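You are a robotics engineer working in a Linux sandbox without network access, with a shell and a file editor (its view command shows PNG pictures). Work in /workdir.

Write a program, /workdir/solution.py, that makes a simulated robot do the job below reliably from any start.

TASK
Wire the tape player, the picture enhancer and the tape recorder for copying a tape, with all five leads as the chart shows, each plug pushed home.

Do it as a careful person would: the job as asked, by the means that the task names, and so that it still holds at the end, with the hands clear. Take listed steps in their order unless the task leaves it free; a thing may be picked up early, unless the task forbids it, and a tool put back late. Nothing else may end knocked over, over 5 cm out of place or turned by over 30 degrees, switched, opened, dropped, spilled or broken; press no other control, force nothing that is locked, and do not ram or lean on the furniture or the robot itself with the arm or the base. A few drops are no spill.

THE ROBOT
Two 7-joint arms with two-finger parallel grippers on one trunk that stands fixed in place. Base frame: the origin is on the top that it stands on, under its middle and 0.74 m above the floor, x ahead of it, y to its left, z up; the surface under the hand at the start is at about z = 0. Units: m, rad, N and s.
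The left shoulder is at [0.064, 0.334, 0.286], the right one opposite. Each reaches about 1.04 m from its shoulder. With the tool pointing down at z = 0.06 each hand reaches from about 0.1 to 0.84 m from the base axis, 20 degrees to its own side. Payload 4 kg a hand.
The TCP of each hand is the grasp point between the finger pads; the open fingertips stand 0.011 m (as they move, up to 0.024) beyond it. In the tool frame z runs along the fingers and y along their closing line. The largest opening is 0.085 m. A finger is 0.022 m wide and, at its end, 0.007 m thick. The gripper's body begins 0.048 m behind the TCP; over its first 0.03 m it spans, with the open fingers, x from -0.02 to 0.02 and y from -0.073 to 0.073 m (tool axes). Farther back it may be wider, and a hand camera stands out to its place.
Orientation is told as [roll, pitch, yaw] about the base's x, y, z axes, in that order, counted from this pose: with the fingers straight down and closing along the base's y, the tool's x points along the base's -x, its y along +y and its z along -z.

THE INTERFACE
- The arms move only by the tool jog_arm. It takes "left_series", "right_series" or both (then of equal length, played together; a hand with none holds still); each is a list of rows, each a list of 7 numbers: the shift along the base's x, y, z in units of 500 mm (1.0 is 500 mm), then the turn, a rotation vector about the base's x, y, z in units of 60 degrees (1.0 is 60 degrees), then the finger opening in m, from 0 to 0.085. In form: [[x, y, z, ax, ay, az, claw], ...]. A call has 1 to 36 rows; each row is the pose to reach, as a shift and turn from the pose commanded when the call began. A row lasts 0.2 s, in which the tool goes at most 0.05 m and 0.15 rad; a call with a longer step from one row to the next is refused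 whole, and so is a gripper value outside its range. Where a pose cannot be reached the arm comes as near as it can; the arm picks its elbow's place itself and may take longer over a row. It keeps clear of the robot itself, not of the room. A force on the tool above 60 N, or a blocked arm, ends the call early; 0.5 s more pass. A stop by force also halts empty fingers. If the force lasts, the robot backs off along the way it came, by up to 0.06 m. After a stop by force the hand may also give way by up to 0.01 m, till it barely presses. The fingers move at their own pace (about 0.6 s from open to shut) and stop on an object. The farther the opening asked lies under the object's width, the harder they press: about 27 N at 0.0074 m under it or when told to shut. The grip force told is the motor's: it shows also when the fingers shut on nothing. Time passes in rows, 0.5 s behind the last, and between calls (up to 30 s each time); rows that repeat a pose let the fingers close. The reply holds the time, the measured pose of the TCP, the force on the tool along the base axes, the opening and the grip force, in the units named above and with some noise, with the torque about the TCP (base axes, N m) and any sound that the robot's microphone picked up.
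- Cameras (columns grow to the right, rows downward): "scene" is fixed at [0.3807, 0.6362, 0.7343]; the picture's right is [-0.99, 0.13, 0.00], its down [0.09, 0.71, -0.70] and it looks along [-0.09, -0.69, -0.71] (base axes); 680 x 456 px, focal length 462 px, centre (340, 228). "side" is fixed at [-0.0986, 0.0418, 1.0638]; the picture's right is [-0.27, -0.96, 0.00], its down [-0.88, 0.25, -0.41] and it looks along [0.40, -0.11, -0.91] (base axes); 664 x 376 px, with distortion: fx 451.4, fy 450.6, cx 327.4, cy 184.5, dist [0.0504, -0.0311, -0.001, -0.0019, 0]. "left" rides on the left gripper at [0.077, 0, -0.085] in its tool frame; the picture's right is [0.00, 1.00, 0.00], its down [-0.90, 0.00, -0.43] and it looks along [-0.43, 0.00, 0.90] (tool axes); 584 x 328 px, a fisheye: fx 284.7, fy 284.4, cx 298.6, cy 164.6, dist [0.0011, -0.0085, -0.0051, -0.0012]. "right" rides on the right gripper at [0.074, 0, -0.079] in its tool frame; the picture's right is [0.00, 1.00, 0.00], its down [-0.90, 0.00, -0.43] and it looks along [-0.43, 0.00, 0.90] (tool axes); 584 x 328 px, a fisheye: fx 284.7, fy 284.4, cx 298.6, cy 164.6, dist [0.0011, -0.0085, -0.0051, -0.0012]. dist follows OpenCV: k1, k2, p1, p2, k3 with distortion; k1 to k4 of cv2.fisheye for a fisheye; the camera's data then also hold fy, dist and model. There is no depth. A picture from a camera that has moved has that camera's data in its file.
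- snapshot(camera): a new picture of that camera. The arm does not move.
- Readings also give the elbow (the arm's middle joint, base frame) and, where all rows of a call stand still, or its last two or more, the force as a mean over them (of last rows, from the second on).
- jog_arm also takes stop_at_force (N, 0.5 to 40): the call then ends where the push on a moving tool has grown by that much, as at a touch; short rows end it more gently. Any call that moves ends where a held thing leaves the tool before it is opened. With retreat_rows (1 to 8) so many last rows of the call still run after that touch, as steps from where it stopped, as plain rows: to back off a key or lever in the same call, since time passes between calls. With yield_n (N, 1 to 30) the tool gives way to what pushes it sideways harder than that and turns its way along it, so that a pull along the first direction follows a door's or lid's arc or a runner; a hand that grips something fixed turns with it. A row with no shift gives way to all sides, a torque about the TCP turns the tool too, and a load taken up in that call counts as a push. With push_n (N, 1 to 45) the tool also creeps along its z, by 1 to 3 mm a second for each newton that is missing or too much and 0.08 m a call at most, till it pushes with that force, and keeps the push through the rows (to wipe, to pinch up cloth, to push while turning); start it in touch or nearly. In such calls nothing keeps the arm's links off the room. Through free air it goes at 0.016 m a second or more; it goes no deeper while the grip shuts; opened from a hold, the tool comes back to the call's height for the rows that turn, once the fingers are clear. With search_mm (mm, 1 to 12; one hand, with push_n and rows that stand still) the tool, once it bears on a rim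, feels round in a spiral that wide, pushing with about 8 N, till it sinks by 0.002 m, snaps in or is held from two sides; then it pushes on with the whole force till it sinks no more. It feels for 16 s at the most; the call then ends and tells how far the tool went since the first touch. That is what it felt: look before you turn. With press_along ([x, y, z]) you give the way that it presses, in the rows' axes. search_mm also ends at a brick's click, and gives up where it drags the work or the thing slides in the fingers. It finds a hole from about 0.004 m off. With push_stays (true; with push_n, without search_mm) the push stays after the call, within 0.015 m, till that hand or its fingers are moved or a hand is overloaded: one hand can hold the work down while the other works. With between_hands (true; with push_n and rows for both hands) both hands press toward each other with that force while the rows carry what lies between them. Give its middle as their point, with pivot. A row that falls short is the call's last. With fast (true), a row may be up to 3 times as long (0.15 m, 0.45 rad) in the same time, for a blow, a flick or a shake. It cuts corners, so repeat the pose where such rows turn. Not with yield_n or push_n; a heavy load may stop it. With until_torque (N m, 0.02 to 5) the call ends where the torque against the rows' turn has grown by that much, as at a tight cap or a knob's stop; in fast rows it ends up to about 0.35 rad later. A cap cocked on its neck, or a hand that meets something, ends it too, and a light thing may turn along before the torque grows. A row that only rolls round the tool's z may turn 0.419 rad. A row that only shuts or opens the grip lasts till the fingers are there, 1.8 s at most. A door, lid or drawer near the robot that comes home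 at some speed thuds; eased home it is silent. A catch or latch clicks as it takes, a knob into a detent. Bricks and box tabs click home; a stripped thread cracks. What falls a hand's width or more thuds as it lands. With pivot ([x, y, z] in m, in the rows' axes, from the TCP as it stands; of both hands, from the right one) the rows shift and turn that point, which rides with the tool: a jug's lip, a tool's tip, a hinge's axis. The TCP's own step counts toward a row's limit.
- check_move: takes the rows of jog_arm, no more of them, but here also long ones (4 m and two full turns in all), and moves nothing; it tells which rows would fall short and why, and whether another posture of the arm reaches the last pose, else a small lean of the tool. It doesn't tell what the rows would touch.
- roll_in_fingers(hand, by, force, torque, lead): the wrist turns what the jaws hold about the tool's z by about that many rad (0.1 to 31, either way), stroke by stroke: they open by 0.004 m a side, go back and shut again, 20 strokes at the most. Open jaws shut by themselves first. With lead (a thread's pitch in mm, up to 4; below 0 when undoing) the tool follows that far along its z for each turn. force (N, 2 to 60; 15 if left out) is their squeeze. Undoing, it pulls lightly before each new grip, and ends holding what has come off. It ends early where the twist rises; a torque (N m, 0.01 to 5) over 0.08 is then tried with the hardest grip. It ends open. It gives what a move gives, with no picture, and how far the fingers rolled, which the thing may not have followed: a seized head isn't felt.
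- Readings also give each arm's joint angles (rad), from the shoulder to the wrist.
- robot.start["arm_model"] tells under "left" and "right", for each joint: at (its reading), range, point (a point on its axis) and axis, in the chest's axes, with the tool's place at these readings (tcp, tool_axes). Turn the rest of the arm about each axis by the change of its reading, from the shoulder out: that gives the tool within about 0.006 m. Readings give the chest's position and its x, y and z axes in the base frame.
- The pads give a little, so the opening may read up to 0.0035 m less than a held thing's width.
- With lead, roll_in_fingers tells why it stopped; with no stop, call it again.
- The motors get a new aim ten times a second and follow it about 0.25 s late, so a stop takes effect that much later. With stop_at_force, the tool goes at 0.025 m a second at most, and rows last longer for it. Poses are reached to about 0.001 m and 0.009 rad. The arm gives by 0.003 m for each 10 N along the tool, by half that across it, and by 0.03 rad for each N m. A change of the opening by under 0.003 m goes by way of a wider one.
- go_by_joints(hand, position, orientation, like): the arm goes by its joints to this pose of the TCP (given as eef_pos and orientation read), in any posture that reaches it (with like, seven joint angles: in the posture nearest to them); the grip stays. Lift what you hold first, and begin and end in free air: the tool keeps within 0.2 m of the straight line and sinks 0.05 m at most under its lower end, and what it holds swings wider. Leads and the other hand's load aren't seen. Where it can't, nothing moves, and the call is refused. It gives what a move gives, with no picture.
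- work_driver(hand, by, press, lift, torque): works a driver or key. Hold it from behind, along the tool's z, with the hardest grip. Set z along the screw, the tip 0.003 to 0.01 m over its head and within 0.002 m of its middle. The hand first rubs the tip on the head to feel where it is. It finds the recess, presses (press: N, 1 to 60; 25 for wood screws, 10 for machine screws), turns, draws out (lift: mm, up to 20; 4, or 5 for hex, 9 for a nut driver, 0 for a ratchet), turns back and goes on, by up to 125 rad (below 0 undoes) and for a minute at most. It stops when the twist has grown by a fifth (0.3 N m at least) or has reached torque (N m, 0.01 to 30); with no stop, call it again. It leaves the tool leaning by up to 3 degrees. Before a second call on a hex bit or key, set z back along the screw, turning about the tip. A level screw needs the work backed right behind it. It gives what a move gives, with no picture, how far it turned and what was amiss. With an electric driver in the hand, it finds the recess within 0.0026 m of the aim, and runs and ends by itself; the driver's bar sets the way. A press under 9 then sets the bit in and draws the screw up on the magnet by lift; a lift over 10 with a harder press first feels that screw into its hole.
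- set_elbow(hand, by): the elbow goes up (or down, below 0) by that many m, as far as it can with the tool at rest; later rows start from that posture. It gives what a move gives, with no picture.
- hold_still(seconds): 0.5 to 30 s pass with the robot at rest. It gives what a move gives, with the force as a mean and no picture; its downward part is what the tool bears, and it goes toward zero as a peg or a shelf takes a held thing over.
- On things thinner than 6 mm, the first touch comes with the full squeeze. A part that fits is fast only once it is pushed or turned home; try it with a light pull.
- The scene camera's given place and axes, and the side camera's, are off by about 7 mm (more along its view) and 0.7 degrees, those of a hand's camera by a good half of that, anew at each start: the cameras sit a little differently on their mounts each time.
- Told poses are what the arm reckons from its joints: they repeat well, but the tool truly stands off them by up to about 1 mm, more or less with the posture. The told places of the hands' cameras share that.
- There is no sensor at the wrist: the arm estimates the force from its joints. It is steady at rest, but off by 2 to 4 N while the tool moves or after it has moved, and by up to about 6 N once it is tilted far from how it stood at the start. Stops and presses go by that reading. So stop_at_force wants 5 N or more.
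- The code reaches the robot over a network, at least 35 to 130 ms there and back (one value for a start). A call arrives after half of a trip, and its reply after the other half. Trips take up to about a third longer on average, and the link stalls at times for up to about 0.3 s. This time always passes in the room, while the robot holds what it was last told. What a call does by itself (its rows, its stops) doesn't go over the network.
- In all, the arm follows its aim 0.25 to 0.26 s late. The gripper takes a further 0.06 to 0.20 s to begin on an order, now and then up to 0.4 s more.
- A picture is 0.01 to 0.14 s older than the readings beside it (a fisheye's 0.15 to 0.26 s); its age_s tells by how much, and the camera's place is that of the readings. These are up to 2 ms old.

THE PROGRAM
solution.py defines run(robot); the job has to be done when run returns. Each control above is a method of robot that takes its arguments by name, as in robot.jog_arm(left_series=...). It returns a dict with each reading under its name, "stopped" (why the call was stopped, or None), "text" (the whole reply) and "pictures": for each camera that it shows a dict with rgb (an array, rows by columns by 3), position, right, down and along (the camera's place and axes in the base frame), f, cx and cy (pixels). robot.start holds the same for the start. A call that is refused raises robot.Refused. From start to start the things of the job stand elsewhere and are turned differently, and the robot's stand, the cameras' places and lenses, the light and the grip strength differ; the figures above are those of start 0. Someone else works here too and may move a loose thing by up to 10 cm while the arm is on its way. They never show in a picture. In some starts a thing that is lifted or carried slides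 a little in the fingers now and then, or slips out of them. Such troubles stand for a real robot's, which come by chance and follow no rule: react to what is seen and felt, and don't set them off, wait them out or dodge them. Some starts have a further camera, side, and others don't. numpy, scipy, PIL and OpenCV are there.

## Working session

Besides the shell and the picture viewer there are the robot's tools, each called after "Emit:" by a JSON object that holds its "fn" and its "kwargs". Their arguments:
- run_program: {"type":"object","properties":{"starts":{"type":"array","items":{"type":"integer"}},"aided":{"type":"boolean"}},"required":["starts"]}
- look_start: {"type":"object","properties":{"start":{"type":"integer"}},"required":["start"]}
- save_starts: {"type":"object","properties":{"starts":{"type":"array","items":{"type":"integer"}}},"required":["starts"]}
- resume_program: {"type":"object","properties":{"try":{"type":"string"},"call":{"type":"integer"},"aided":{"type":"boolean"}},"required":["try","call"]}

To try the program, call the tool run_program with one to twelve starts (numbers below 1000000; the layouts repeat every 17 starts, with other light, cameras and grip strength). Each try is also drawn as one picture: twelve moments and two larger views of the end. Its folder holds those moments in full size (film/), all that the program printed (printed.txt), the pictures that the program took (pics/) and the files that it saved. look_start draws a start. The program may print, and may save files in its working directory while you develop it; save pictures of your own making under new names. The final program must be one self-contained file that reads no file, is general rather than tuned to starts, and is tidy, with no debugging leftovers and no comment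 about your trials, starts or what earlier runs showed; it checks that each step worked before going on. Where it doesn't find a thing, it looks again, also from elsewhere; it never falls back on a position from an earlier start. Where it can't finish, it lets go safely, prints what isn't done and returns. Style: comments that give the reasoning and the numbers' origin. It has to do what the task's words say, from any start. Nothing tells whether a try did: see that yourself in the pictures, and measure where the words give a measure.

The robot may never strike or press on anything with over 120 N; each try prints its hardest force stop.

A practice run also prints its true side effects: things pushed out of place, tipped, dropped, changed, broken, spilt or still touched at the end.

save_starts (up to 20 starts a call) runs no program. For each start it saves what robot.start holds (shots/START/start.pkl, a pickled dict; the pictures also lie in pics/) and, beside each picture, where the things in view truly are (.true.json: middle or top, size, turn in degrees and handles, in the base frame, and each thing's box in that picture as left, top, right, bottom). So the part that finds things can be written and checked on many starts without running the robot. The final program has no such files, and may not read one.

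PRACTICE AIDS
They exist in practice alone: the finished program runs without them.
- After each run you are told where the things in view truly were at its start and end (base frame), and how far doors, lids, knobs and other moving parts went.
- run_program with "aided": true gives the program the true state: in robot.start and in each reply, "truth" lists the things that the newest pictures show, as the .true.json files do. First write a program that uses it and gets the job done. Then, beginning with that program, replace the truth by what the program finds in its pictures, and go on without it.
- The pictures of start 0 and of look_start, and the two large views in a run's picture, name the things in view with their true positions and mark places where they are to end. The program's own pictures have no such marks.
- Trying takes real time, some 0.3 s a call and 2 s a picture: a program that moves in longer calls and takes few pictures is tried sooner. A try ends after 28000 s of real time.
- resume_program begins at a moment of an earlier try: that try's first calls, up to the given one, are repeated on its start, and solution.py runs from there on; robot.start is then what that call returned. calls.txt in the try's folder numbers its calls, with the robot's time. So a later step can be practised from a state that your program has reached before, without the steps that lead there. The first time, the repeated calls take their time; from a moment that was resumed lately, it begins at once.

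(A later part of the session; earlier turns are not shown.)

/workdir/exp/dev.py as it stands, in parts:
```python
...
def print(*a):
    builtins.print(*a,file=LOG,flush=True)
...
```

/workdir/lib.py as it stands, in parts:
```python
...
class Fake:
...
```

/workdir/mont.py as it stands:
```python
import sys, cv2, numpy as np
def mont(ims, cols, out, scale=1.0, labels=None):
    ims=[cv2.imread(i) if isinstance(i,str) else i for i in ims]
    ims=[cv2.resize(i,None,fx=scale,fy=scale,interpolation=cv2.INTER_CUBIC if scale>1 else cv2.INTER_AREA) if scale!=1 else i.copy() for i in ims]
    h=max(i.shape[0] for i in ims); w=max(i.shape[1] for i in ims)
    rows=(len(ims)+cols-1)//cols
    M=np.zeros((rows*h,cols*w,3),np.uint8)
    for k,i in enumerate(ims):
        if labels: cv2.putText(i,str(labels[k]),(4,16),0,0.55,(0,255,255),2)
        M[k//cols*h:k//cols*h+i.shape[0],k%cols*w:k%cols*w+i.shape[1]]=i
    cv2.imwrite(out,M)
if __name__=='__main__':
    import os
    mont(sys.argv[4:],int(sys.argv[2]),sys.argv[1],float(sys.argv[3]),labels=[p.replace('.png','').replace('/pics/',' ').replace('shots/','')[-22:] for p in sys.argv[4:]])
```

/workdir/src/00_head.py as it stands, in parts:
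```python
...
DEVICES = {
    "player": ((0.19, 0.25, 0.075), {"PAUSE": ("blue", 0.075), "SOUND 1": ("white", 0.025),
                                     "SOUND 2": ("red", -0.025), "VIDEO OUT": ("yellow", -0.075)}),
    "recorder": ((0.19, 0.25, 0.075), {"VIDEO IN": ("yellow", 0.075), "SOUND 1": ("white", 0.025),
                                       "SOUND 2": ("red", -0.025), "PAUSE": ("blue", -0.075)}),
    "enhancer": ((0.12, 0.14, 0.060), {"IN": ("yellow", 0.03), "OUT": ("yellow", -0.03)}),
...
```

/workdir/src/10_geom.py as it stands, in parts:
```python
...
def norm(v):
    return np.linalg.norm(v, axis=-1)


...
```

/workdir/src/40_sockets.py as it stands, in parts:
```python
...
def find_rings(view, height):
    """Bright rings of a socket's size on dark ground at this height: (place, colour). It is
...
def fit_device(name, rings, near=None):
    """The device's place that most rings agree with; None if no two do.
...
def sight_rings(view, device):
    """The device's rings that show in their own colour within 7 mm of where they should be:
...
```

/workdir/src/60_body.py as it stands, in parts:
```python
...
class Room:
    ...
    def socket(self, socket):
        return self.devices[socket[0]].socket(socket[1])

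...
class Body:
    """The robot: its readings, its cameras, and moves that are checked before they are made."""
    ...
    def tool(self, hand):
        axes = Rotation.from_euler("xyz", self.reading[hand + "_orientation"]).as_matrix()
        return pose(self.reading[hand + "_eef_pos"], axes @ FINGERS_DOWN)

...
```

```bash
cd /workdir && export OMP_NUM_THREADS=1 OPENBLAS_NUM_THREADS=1 && cat > t22.py <<'E'
from lib import *
import os
S=sorted(map(int,os.listdir('shots')),key=lambda s:(s%17,s))
for s in S:
    b=Body(Fake(s)); out=[]
    for n in DEVICES:
        RR=[find_rings(v,DEVICES[n][0][2]) for v in b.first_views]; R=sum(RR,[])
        d=fit_device(n,R)
        if d is None: out.append('%-34s'%'NONE'); continue
        agree=sum(any(norm(d.socket(l)-r)<.012 and c==col for r,c in R) for l,(col,_) in d.sockets.items())
        sg=[sight_rings(v,d) for v in b.first_views]
        out.append('%6.3f %6.3f %5.2f a%d s%d,%d u%d'%(*d.place,agree,len(sg[0]),len(sg[1]),len(set(sg[0])|set(sg[1]))))
    print('L%-2d %3d'%(s%17,s),' | '.join(out),' L',b.tool('left')[:3,3].round(2),'R',b.tool('right')[:3,3].round(2))
E
python3 t22.py
```

```text
L0    0  0.411  0.113  0.05 a4 s4,0 u4 |  0.413 -0.344  0.06 a4 s4,4 u4 |  0.379 -0.113  0.00 a2 s2,0 u2  L [ 0.46 -0.03  0.37] R [ 0.42 -0.42  0.34]
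L0   17  0.410  0.110  0.06 a4 s4,0 u4 |  0.410 -0.339  0.04 a4 s4,4 u4 |  0.375 -0.110  0.02 a2 s2,2 u2  L [0.46 0.   0.37] R [ 0.38 -0.48  0.36]
L0  340  0.407  0.105  0.06 a4 s4,0 u4 |  0.410 -0.341  0.05 a4 s4,4 u4 |  0.375 -0.117  0.03 a2 s1,0 u1  L [ 0.46 -0.07  0.37] R [ 0.45 -0.61  0.29]
L0  357  0.413  0.108  0.06 a4 s4,0 u4 |  0.418 -0.344  0.06 a4 s4,0 u4 |  0.378 -0.104  0.02 a2 s0,1 u1  L [0.46 0.   0.37] R [ 0.42 -0.56  0.36]
L0  374  0.412  0.113  0.06 a4 s4,0 u4 |  0.413 -0.340  0.05 a4 s4,4 u4 |  0.379 -0.112  0.00 a2 s2,1 u2  L [ 0.46 -0.01  0.37] R [ 0.41 -0.55  0.37]
L0  391  0.415  0.109  0.04 a4 s4,0 u4 |  0.408 -0.338  0.03 a4 s4,4 u4 |  0.380 -0.115  0.00 a2 s2,2 u2  L [0.46 0.01 0.37] R [ 0.4  -0.48  0.36]
L0  408  0.412  0.108  0.06 a4 s4,0 u4 |  0.414 -0.340  0.06 a4 s4,4 u4 |  0.378 -0.112  0.02 a2 s2,0 u2  L [ 0.46 -0.01  0.37] R [ 0.45 -0.59  0.32]
L1    1  0.457  0.160  0.10 a4 s4,0 u4 |  0.457 -0.288  0.00 a4 s4,4 u4 |  0.414 -0.064  0.02 a2 s2,0 u2  L [0.46 0.05 0.36] R [ 0.36 -0.28  0.34]
L1   18  0.456  0.146  0.09 a4 s4,2 u4 |  0.457 -0.291  0.00 a4 s2,4 u4 |  0.411 -0.073  0.03 a2 s2,2 u2  L [0.44 0.12 0.29] R [ 0.45 -0.31  0.34]
L1  341  0.462  0.159  0.08 a4 s3,1 u4 |  0.466 -0.282  0.00 a4 s3,4 u4 |  0.415 -0.062  0.02 a2 s2,2 u2  L [0.36 0.09 0.36] R [ 0.44 -0.31  0.29]
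L1  358  0.464  0.155  0.09 a4 s4,1 u4 |  0.464 -0.282 -0.01 a4 s2,4 u4 |  0.417 -0.068  0.02 a2 s2,2 u2  L [0.45 0.11 0.27] R [ 0.46 -0.29  0.26]
L1  375  0.462 -0.287 -0.03 a2 s2,2 u2 |  0.463 -0.284  0.00 a4 s3,4 u4 |  0.414 -0.065  0.02 a2 s2,2 u2  L [0.36 0.1  0.35] R [ 0.41 -0.35  0.26]
L1  392  0.461  0.160  0.09 a3 s3,0 u3 |  0.464 -0.278  0.00 a4 s3,0 u3 |  0.418 -0.061  0.03 a2 s2,0 u2  L [0.37 0.08 0.32] R [ 0.41 -0.35  0.34]
L1  409  0.462  0.155  0.09 a4 s4,2 u4 |  0.462 -0.284  0.01 a4 s4,4 u4 |  0.412 -0.065  0.02 a2 s2,2 u2  L [0.46 0.04 0.37] R [ 0.47 -0.27  0.28]
L2    2  0.411  0.258  0.08 a4 s4,4 u4 |  0.426 -0.185  0.03 a4 s3,3 u3 |  0.403  0.037  0.02 a2 s2,1 u2  L [0.41 0.21 0.35] R [ 0.37 -0.08  0.36]
L2   19  0.414  0.253  0.07 a4 s3,3 u4 |  0.425 -0.198  0.00 a4 s1,4 u4 |  0.405  0.029  0.02 a2 s2,2 u2  L [0.37 0.27 0.36] R [ 0.45 -0.11  0.33]
L2  342  0.413  0.249  0.02 a4 s4,4 u4 |  0.422 -0.200  0.02 a4 s0,4 u4 |  0.407  0.029  0.00 a2 s2,1 u2  L [0.44 0.32 0.31] R [ 0.36 -0.11  0.36]
L2  359  0.412  0.254  0.09 a4 s4,3 u4 |  0.429 -0.195  0.03 a4 s1,1 u1 |  0.400  0.028  0.00 a2 s2,2 u2  L [0.37 0.27 0.34] R [ 0.44 -0.12  0.32]
L2  376  0.410  0.253  0.06 a4 s4,3 u4 |  0.426 -0.200  0.03 a4 s2,4 u4 |  0.405  0.026 -0.03 a2 s2,1 u2  L [0.4  0.22 0.32] R [ 0.36 -0.11  0.35]
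L2  393  0.410  0.255  0.06 a4 s4,4 u4 |  0.422 -0.192  0.02 a4 s2,3 u3 |  0.401  0.034  0.00 a2 s2,2 u2  L [0.39 0.24 0.31] R [ 0.45 -0.08  0.32]
L2  410  0.416  0.245  0.06 a4 s0,3 u3 |  0.425 -0.188  0.03 a4 s1,4 u4 |  0.403  0.036  0.00 a2 s2,2 u2  L [0.37 0.27 0.34] R [ 0.44 -0.14  0.33]
L3    3  0.516  0.102  0.00 a4 s4,0 u4 |  0.513 -0.352  0.16 a4 s3,3 u4 |  0.490 -0.118  0.00 a2 s2,2 u2  L [0.54 0.01 0.3 ] R [ 0.44 -0.45  0.32]
L3  207  0.508 -0.346  0.15 a2 s1,1 u2 |  0.509 -0.347  0.12 a4 s2,1 u3 |  0.487 -0.115  0.00 a2 s2,0 u2  L [0.46 0.06 0.37] R [ 0.23 -0.64  0.3 ]
L3  343  0.510  0.101 -0.01 a3 s3,0 u3 |  0.510 -0.360  0.15 a4 s3,0 u3 |  0.485 -0.120  0.00 a2 s2,0 u2  L [0.46 0.03 0.37] R [ 0.23 -0.64  0.29]
L3  360  0.510  0.108 -0.03 a4 s4,1 u4 |  0.505 -0.345  0.15 a4 s0,4 u4 |  0.481 -0.116  0.00 a2 s2,2 u2  L [0.54 0.   0.28] R [ 0.43 -0.33  0.3 ]
L3  377  0.513  0.101 -0.02 a3 s3,0 u3 |  0.509 -0.348  0.14 a4 s4,4 u4 |  0.485 -0.117  0.00 a2 s2,2 u2  L [ 0.46 -0.01  0.37] R [ 0.44 -0.47  0.26]
L3  394  0.513  0.099 -0.03 a4 s4,0 u4 |  0.504 -0.351  0.14 a4 s2,1 u2 |  0.484 -0.116  0.00 a2 s2,0 u2  L [0.54 0.05 0.31] R [ 0.23 -0.64  0.32]
L3  411  0.514  0.102 -0.02 a4 s4,1 u4 |  0.508 -0.347  0.14 a4 s4,4 u4 |  0.485 -0.115  0.00 a2 s2,2 u2  L [ 0.54 -0.    0.3 ] R [ 0.43 -0.38  0.31]
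L4    4  0.497  0.237  0.06 a4 s4,0 u4 |  0.524 -0.228  0.03 a4 s3,3 u4 |  0.496 -0.003  0.08 a2 s2,2 u2  L [0.36 0.12 0.37] R [ 0.47 -0.27  0.28]
L4  344  0.505  0.218  0.06 a4 s2,3 u4 |  0.528 -0.231  0.03 a4 s3,4 u4 |  0.501 -0.007  0.10 a2 s2,2 u2  L [0.44 0.14 0.32] R [ 0.42 -0.18  0.33]
L4  361  0.501  0.233  0.09 a4 s2,1 u3 |  0.530 -0.235  0.03 a4 s2,4 u4 |  0.499 -0.009  0.07 a2 s2,2 u2  L [0.41 0.2  0.35] R [ 0.5  -0.22  0.27]
L4  378  0.500  0.221  0.03 a4 s3,3 u4 |  0.524 -0.231  0.03 a4 s3,4 u4 |  0.496 -0.006  0.07 a2 s2,1 u2  L [0.36 0.1  0.35] R [ 0.43 -0.16  0.33]
L4  395  0.499  0.233  0.11 a4 s3,2 u4 |  0.529 -0.236  0.02 a4 s2,4 u4 |  0.495 -0.007  0.07 a2 s2,2 u2  L [0.43 0.16 0.27] R [ 0.42 -0.2   0.35]
L4  412  0.500  0.235  0.03 a4 s3,3 u4 |  0.530 -0.241 -0.02 a4 s3,4 u4 |  0.507 -0.009  0.07 a2 s2,1 u2  L [0.44 0.13 0.34] R [ 0.43 -0.16  0.34]
L5    5  0.508  0.216 -0.04 a4 s0,3 u3 |  0.506 -0.243 -0.03 a4 s2,4 u4 |  0.476 -0.023  0.00 a2 s2,1 u2  L [0.43 0.15 0.31] R [ 0.43 -0.17  0.32]
L5  345  0.507  0.210  0.01 a4 s3,3 u4 |  0.509 -0.247 -0.03 a4 s3,4 u4 |  0.472 -0.024  0.00 a2 s2,1 u2  L [0.44 0.15 0.35] R [ 0.42 -0.19  0.35]
L5  362  0.508  0.206 -0.04 a4 s3,2 u4 |  0.506 -0.250 -0.03 a4 s3,4 u4 |  0.475 -0.022  0.00 a2 s2,2 u2  L [0.44 0.12 0.3 ] R [ 0.5  -0.2   0.29]
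L5  379  0.506  0.205 -0.02 a4 s4,1 u4 |  0.509 -0.249 -0.01 a4 s2,4 u4 |  0.475 -0.022  0.00 a2 s2,2 u2  L [0.43 0.17 0.27] R [ 0.47 -0.27  0.35]
L5  396  0.509  0.206 -0.03 a4 s3,1 u3 |  0.509 -0.239 -0.03 a4 s2,3 u3 |  0.476 -0.017  0.00 a2 s2,2 u2  L [0.42 0.19 0.31] R [ 0.49 -0.24  0.29]
L5  413  0.503  0.204 -0.06 a4 s4,0 u4 |  0.508 -0.247 -0.04 a4 s1,4 u4 |  0.478 -0.019  0.00 a2 s2,2 u2  L [0.42 0.2  0.29] R [ 0.49 -0.24  0.32]
L6    6  0.510  0.161 -0.04 a4 s3,1 u4 |  0.509 -0.289 -0.06 a4 s3,4 u4 |  0.475 -0.072 -0.02 a2 s2,2 u2  L [0.45 0.08 0.28] R [ 0.49 -0.31  0.34]
L6  346  0.520  0.151 -0.06 a4 s4,3 u4 |  0.514 -0.289 -0.05 a4 s3,4 u4 |  0.480 -0.072 -0.05 a2 s2,1 u2  L [0.37 0.07 0.33] R [ 0.4  -0.22  0.35]
L6  363  0.514  0.152 -0.05 a4 s4,2 u4 |  0.511 -0.287 -0.04 a4 s0,4 u4 |  0.477 -0.069 -0.02 a2 s2,2 u2  L [0.44 0.13 0.32] R [ 0.47 -0.27  0.34]
L6  380  0.514  0.151 -0.04 a3 s3,0 u3 |  0.508 -0.292 -0.04 a4 s2,4 u4 |  0.474 -0.073 -0.02 a2 s2,2 u2  L [0.45 0.09 0.27] R [ 0.47 -0.27  0.27]
L6  397  0.508  0.149 -0.06 a4 s4,0 u4 |  0.504 -0.294 -0.03 a4 s3,3 u4 |  0.473 -0.079 -0.20 a2 s2,2 u2  L [0.54 0.08 0.3 ] R [ 0.45 -0.36  0.35]
L6  414  0.512  0.145 -0.06 a4 s3,1 u4 |  0.513 -0.291 -0.03 a4 s4,3 u4 |  0.474 -0.075 -0.02 a2 s2,2 u2  L [0.46 0.05 0.37] R [ 0.42 -0.34  0.32]
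L7    7  0.504  0.259  0.03 a4 s3,2 u4 |  0.498 -0.187  0.03 a4 s3,4 u4 |  0.463  0.036  0.07 a2 s2,2 u2  L [0.42 0.19 0.35] R [ 0.43 -0.16  0.35]
L7  347  0.495  0.267  0.03 a4 s1,2 u2 |  0.497 -0.175  0.03 a4 s2,4 u4 |  0.459  0.046  0.20 a2 s2,2 u2  L [0.48 0.26 0.3 ] R [ 0.44 -0.15  0.35]
L7  364  0.502  0.258  0.04 a4 s3,3 u4 |  0.497 -0.190  0.01 a4 s3,4 u4 |  0.456  0.038  0.10 a2 s2,2 u2  L [0.42 0.2  0.33] R [ 0.45 -0.11  0.32]
L7  381  0.498  0.261  0.03 a4 s4,2 u4 |  0.495 -0.183  0.05 a4 s1,4 u4 |  0.459  0.037  0.08 a2 s2,2 u2  L [0.39 0.25 0.31] R [ 0.43 -0.16  0.31]
L7  398  0.498  0.257  0.01 a4 s3,2 u4 |  0.494 -0.187  0.05 a4 s3,4 u4 |  0.456  0.035  0.10 a2 s2,2 u2  L [0.42 0.2  0.34] R [ 0.43 -0.16  0.27]
L7  415  0.497  0.262  0.03 a4 s4,2 u4 |  0.495 -0.185  0.01 a4 s2,4 u4 |  0.457  0.041  0.07 a2 s2,2 u2  L [0.47 0.27 0.35] R [ 0.43 -0.16  0.26]
L8    8  0.506  0.209  0.09 a4 s3,2 u4 |  0.511 -0.247  0.09 a4 s3,4 u4 |  0.507 -0.010  0.02 a2 s2,2 u2  L [0.44 0.13 0.29] R [ 0.49 -0.23  0.29]
L8  348  0.505  0.222  0.11 a4 s0,1 u1 |  0.513 -0.248  0.09 a4 s2,4 u4 |  0.504 -0.014  0.02 a2 s2,2 u2  L [0.43 0.17 0.34] R [ 0.48 -0.25  0.32]
L8  365  0.503  0.206  0.09 a4 s3,3 u4 |  0.508 -0.250  0.07 a4 s2,4 u4 |  0.501 -0.017  0.02 a2 s2,2 u2  L [0.44 0.14 0.3 ] R [ 0.43 -0.16  0.34]
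L8  382  0.509  0.207  0.11 a4 s4,2 u4 |  0.512 -0.246  0.06 a4 s1,4 u4 |  0.506 -0.012  0.10 a2 s2,2 u2  L [0.42 0.2  0.31] R [ 0.51 -0.2   0.27]
L8  399  0.503  0.216  0.12 a4 s3,3 u4 |  0.509 -0.249  0.09 a4 s3,4 u4 |  0.499 -0.016  0.02 a2 s2,2 u2  L [0.44 0.12 0.33] R [ 0.43 -0.17  0.32]
L8  416  0.501  0.204  0.09 a4 s4,2 u4 |  0.509 -0.247  0.08 a4 s1,4 u4 |  0.500 -0.014  0.05 a2 s2,2 u2  L [0.43 0.17 0.27] R [ 0.41 -0.21  0.33]
L9    9  0.498  0.173 -0.03 a4 s3,1 u4 |  0.513 -0.307  0.00 a4 s0,4 u4 |  0.460 -0.057  0.07 a2 s2,0 u2  L [0.45 0.08 0.34] R [ 0.46 -0.29  0.27]
L9  349  0.497  0.177 -0.04 a4 s3,1 u4 |  0.522 -0.296  0.01 a4 s2,4 u4 |  0.459 -0.054  0.07 a2 s2,2 u2  L [0.36 0.09 0.35] R [ 0.45 -0.31  0.32]
L9  366  0.497  0.178 -0.03 a3 s3,0 u3 |  0.514 -0.293  0.00 a4 s2,0 u2 |  0.455 -0.054  0.05 a2 s2,0 u2  L [0.44 0.13 0.3 ] R [ 0.47 -0.37  0.31]
L9  383  0.491  0.177 -0.03 a3 s3,0 u3 |  0.514 -0.310  0.00 a4 s2,1 u2 |  0.451 -0.062  0.07 a2 s2,2 u2  L [0.45 0.1  0.31] R [ 0.43 -0.33  0.29]
L9  400  0.500  0.175 -0.04 a4 s3,1 u4 |  0.520 -0.301  0.00 a4 s2,4 u4 |  0.462 -0.060  0.05 a2 s2,2 u2  L [0.37 0.08 0.33] R [ 0.45 -0.3   0.33]
L9  417  0.501  0.170 -0.03 a4 s3,1 u4 |  0.520 -0.304  0.00 a4 s2,4 u4 |  0.461 -0.062  0.05 a2 s2,2 u2  L [0.45 0.09 0.26] R [ 0.46 -0.29  0.34]
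L10  10  0.506  0.265 -0.12 a4 s3,2 u4 |  0.520 -0.200  0.02 a4 s2,4 u4 |  0.477  0.035 -0.02 a2 s2,2 u2  L [0.41 0.21 0.31] R [ 0.43 -0.15  0.36]
L10 350  0.507  0.266 -0.18 a4 s4,3 u4 |  0.525 -0.202  0.03 a4 s1,4 u4 |  0.478  0.037  0.08 a2 s2,1 u2  L [0.46 0.29 0.33] R [ 0.45 -0.11  0.32]
L10 367  0.514  0.282 -0.12 a4 s0,2 u2 |  0.524 -0.205  0.02 a4 s3,4 u4 |  0.482  0.031 -0.05 a2 s2,2 u2  L [0.42 0.19 0.35] R [ 0.44 -0.13  0.3 ]
L10 384  0.520  0.254 -0.12 a4 s0,2 u2 |  0.525 -0.210  0.01 a4 s1,4 u4 |  0.477  0.030 -0.05 a2 s2,1 u2  L [0.47 0.27 0.27] R [ 0.44 -0.14  0.3 ]
L10 401  0.511  0.264 -0.13 a4 s3,2 u4 |  0.522 -0.194  0.03 a4 s2,3 u3 |  0.480  0.033 -0.05 a2 s2,2 u2  L [0.41 0.21 0.28] R [ 0.43 -0.17  0.36]
L10 418  0.511  0.261 -0.13 a4 s3,3 u4 |  0.521 -0.203  0.03 a4 s2,4 u4 |  0.479  0.032 -0.05 a2 s2,2 u2  L [0.41 0.21 0.34] R [ 0.45 -0.1   0.29]
L11  11  0.510  0.225  0.01 a4 s3,2 u4 |  0.488 -0.248  0.00 a4 s2,4 u4 |  0.481 -0.016  0.00 a2 s2,2 u2  L [0.42 0.18 0.36] R [ 0.42 -0.2   0.33]
L11 351  0.511  0.227  0.00 a4 s4,0 u4 |  0.491 -0.252  0.03 a4 s1,4 u4 |  0.482 -0.011  0.00 a2 s2,0 u2  L [0.49 0.24 0.28] R [ 0.42 -0.18  0.36]
L11 368  0.513  0.232  0.00 a4 s4,2 u4 |  0.491 -0.251  0.00 a4 s1,4 u4 |  0.487 -0.015  0.00 a2 s2,1 u2  L [0.49 0.24 0.32] R [ 0.43 -0.17  0.36]
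L11 385  0.515  0.226  0.06 a4 s3,1 u4 |  0.488 -0.259  0.01 a4 s2,0 u2 |  0.482 -0.020  0.00 a2 s2,2 u2  L [0.43 0.16 0.31] R [ 0.48 -0.26  0.35]
L11 402  0.521  0.218 -0.02 a3 s0,1 u1 |  0.488 -0.252  0.07 a4 s2,3 u4 |  0.490 -0.020 -0.03 a2 s0,2 u2  L [0.44 0.14 0.29] R [ 0.49 -0.24  0.32]
L11 419  0.514  0.227  0.00 a4 s4,2 u4 |  0.488 -0.256  0.00 a4 s1,4 u4 |  0.485 -0.011  0.00 a2 s2,2 u2  L [0.42 0.19 0.31] R [ 0.5  -0.21  0.29]
L12  12  0.526  0.207  0.00 a4 s0,1 u1 |  0.514 -0.240 -0.09 a4 s3,4 u4 |  0.478 -0.001  0.00 a2 s2,1 u2  L [0.43 0.15 0.32] R [ 0.4  -0.23  0.36]
L12 352  0.516  0.219  0.01 a4 s3,1 u4 |  0.506 -0.234 -0.06 a4 s3,4 u4 |  0.479  0.004  0.00 a2 s2,2 u2  L [0.44 0.14 0.3 ] R [ 0.48 -0.25  0.31]
L12 369  0.523  0.219  0.00 a4 s4,1 u4 |  0.509 -0.232 -0.06 a4 s2,4 u4 |  0.487  0.004  0.00 a2 s2,2 u2  L [0.41 0.21 0.36] R [ 0.48 -0.25  0.31]
L12 386  0.516  0.213  0.00 a4 s4,2 u4 |  0.506 -0.235 -0.06 a4 s2,4 u4 |  0.480  0.001 -0.07 a2 s2,2 u2  L [0.43 0.17 0.3 ] R [ 0.41 -0.21  0.35]
L12 403  0.525  0.213  0.00 a4 s3,3 u4 |  0.517 -0.236 -0.06 a4 s2,4 u4 |  0.485  0.003  0.10 a2 s2,2 u2  L [0.44 0.15 0.28] R [ 0.35 -0.13  0.37]
L13  13  0.502  0.203 -0.11 a4 s0,2 u2 |  0.503 -0.259  0.03 a4 s2,4 u4 |  0.496 -0.014  0.00 a2 s2,2 u2  L [0.43 0.16 0.36] R [ 0.49 -0.23  0.32]
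L13 353  0.503  0.211 -0.09 a4 s3,1 u4 |  0.504 -0.253  0.00 a4 s1,4 u4 |  0.496 -0.020  0.00 a2 s2,2 u2  L [0.44 0.12 0.31] R [ 0.49 -0.23  0.27]
L13 370  0.505  0.206 -0.11 a4 s3,3 u4 |  0.502 -0.254  0.00 a4 s2,4 u4 |  0.495 -0.019 -0.02 a2 s2,1 u2  L [0.44 0.14 0.27] R [ 0.43 -0.17  0.34]
L13 387  0.504  0.203 -0.11 a4 s4,3 u4 |  0.501 -0.259  0.00 a4 s1,4 u4 |  0.495 -0.018 -0.02 a2 s2,2 u2  L [0.41 0.2  0.35] R [ 0.42 -0.19  0.36]
L13 404  0.500  0.200 -0.09 a4 s0,3 u3 |  0.502 -0.258  0.02 a4 s2,4 u4 |  0.496 -0.017  0.00 a2 s2,2 u2  L [0.43 0.16 0.3 ] R [ 0.43 -0.16  0.26]
L14  14  0.461  0.311  0.02 a4 s3,3 u4 |  0.466 -0.163  0.02 a4 s0,4 u4 |  0.463  0.076  0.23 a2 s2,2 u2  L [0.43 0.34 0.28] R [ 0.37 -0.05  0.3 ]
L14 354  0.464  0.321  0.03 a4 s4,4 u4 |  0.469 -0.160  0.02 a4 s0,4 u4 |  0.461  0.092  0.23 a2 s2,2 u2  L [0.44 0.32 0.32] R [ 0.38 -0.01  0.35]
L14 371  0.460  0.323  0.01 a4 s2,4 u4 |  0.465 -0.157  0.03 a4 s0,4 u4 |  0.463  0.086  0.22 a2 s2,2 u2  L [0.43 0.33 0.37] R [ 0.37 -0.03  0.36]
L14 388  0.459  0.313  0.03 a4 s4,2 u4 |  0.466 -0.158  0.02 a4 s0,4 u4 |  0.463  0.075  0.22 a2 s2,2 u2  L [0.44 0.38 0.29] R [ 0.45 -0.08  0.27]
L14 405  0.464  0.317  0.02 a4 s3,2 u4 |  0.466 -0.154  0.00 a4 s0,4 u4 |  0.460  0.081  0.23 a2 s2,1 u2  L [0.42 0.34 0.28] R [ 0.45 -0.09  0.32]
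L15  15  0.437  0.174  0.01 a4 s4,0 u4 |  0.441 -0.292 -0.01 a4 s4,4 u4 |  0.435 -0.058  0.20 a2 s2,2 u2  L [0.46 0.04 0.37] R [ 0.48 -0.37  0.3 ]
L15 355  0.442  0.175  0.00 a4 s4,0 u4 |  0.441 -0.288 -0.03 a4 s4,4 u4 |  0.434 -0.058  0.20 a2 s2,2 u2  L [0.46 0.04 0.37] R [ 0.41 -0.35  0.29]
L15 372  0.440  0.175 -0.01 a4 s4,0 u4 |  0.436 -0.291 -0.04 a4 s3,1 u3 |  0.431 -0.059  0.20 a2 s2,2 u2  L [0.45 0.08 0.36] R [ 0.51 -0.36  0.29]
L15 389  0.444  0.169  0.00 a4 s4,2 u4 |  0.441 -0.288 -0.03 a4 s3,4 u4 |  0.434 -0.061  0.20 a2 s2,2 u2  L [0.45 0.1  0.32] R [ 0.47 -0.28  0.3 ]
L15 406  0.444  0.180  0.00 a4 s3,1 u4 |  0.438 -0.291 -0.03 a4 s3,4 u4 |  0.431 -0.059  0.23 a2 s2,2 u2  L [0.37 0.08 0.34] R [ 0.36 -0.28  0.34]
L16  16  0.516  0.225  0.03 a4 s4,1 u4 |  0.517 -0.259  0.00 a4 s2,4 u4 |  0.477 -0.018 -0.02 a2 s2,2 u2  L [0.42 0.18 0.37] R [ 0.48 -0.26  0.32]
L16 356  0.513  0.223  0.03 a4 s3,1 u4 |  0.519 -0.250  0.05 a4 s2,4 u4 |  0.475 -0.018 -0.13 a2 s2,2 u2  L [0.43 0.17 0.28] R [ 0.48 -0.25  0.29]
L16 373  0.515  0.222 -0.03 a4 s3,1 u4 |  0.520 -0.261  0.00 a4 s2,4 u4 |  0.474 -0.016 -0.02 a2 s2,2 u2  L [0.43 0.16 0.29] R [ 0.47 -0.27  0.3 ]
L16 390  0.515  0.220  0.03 a4 s3,1 u4 |  0.517 -0.257 -0.02 a4 s2,3 u4 |  0.471 -0.014 -0.05 a2 s2,2 u2  L [0.44 0.14 0.33] R [ 0.47 -0.27  0.31]
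L16 407  0.515  0.222  0.03 a4 s4,2 u4 |  0.518 -0.256  0.01 a4 s2,4 u4 |  0.475 -0.018 -0.02 a2 s2,2 u2  L [0.42 0.19 0.34] R [ 0.41 -0.21  0.35]
```

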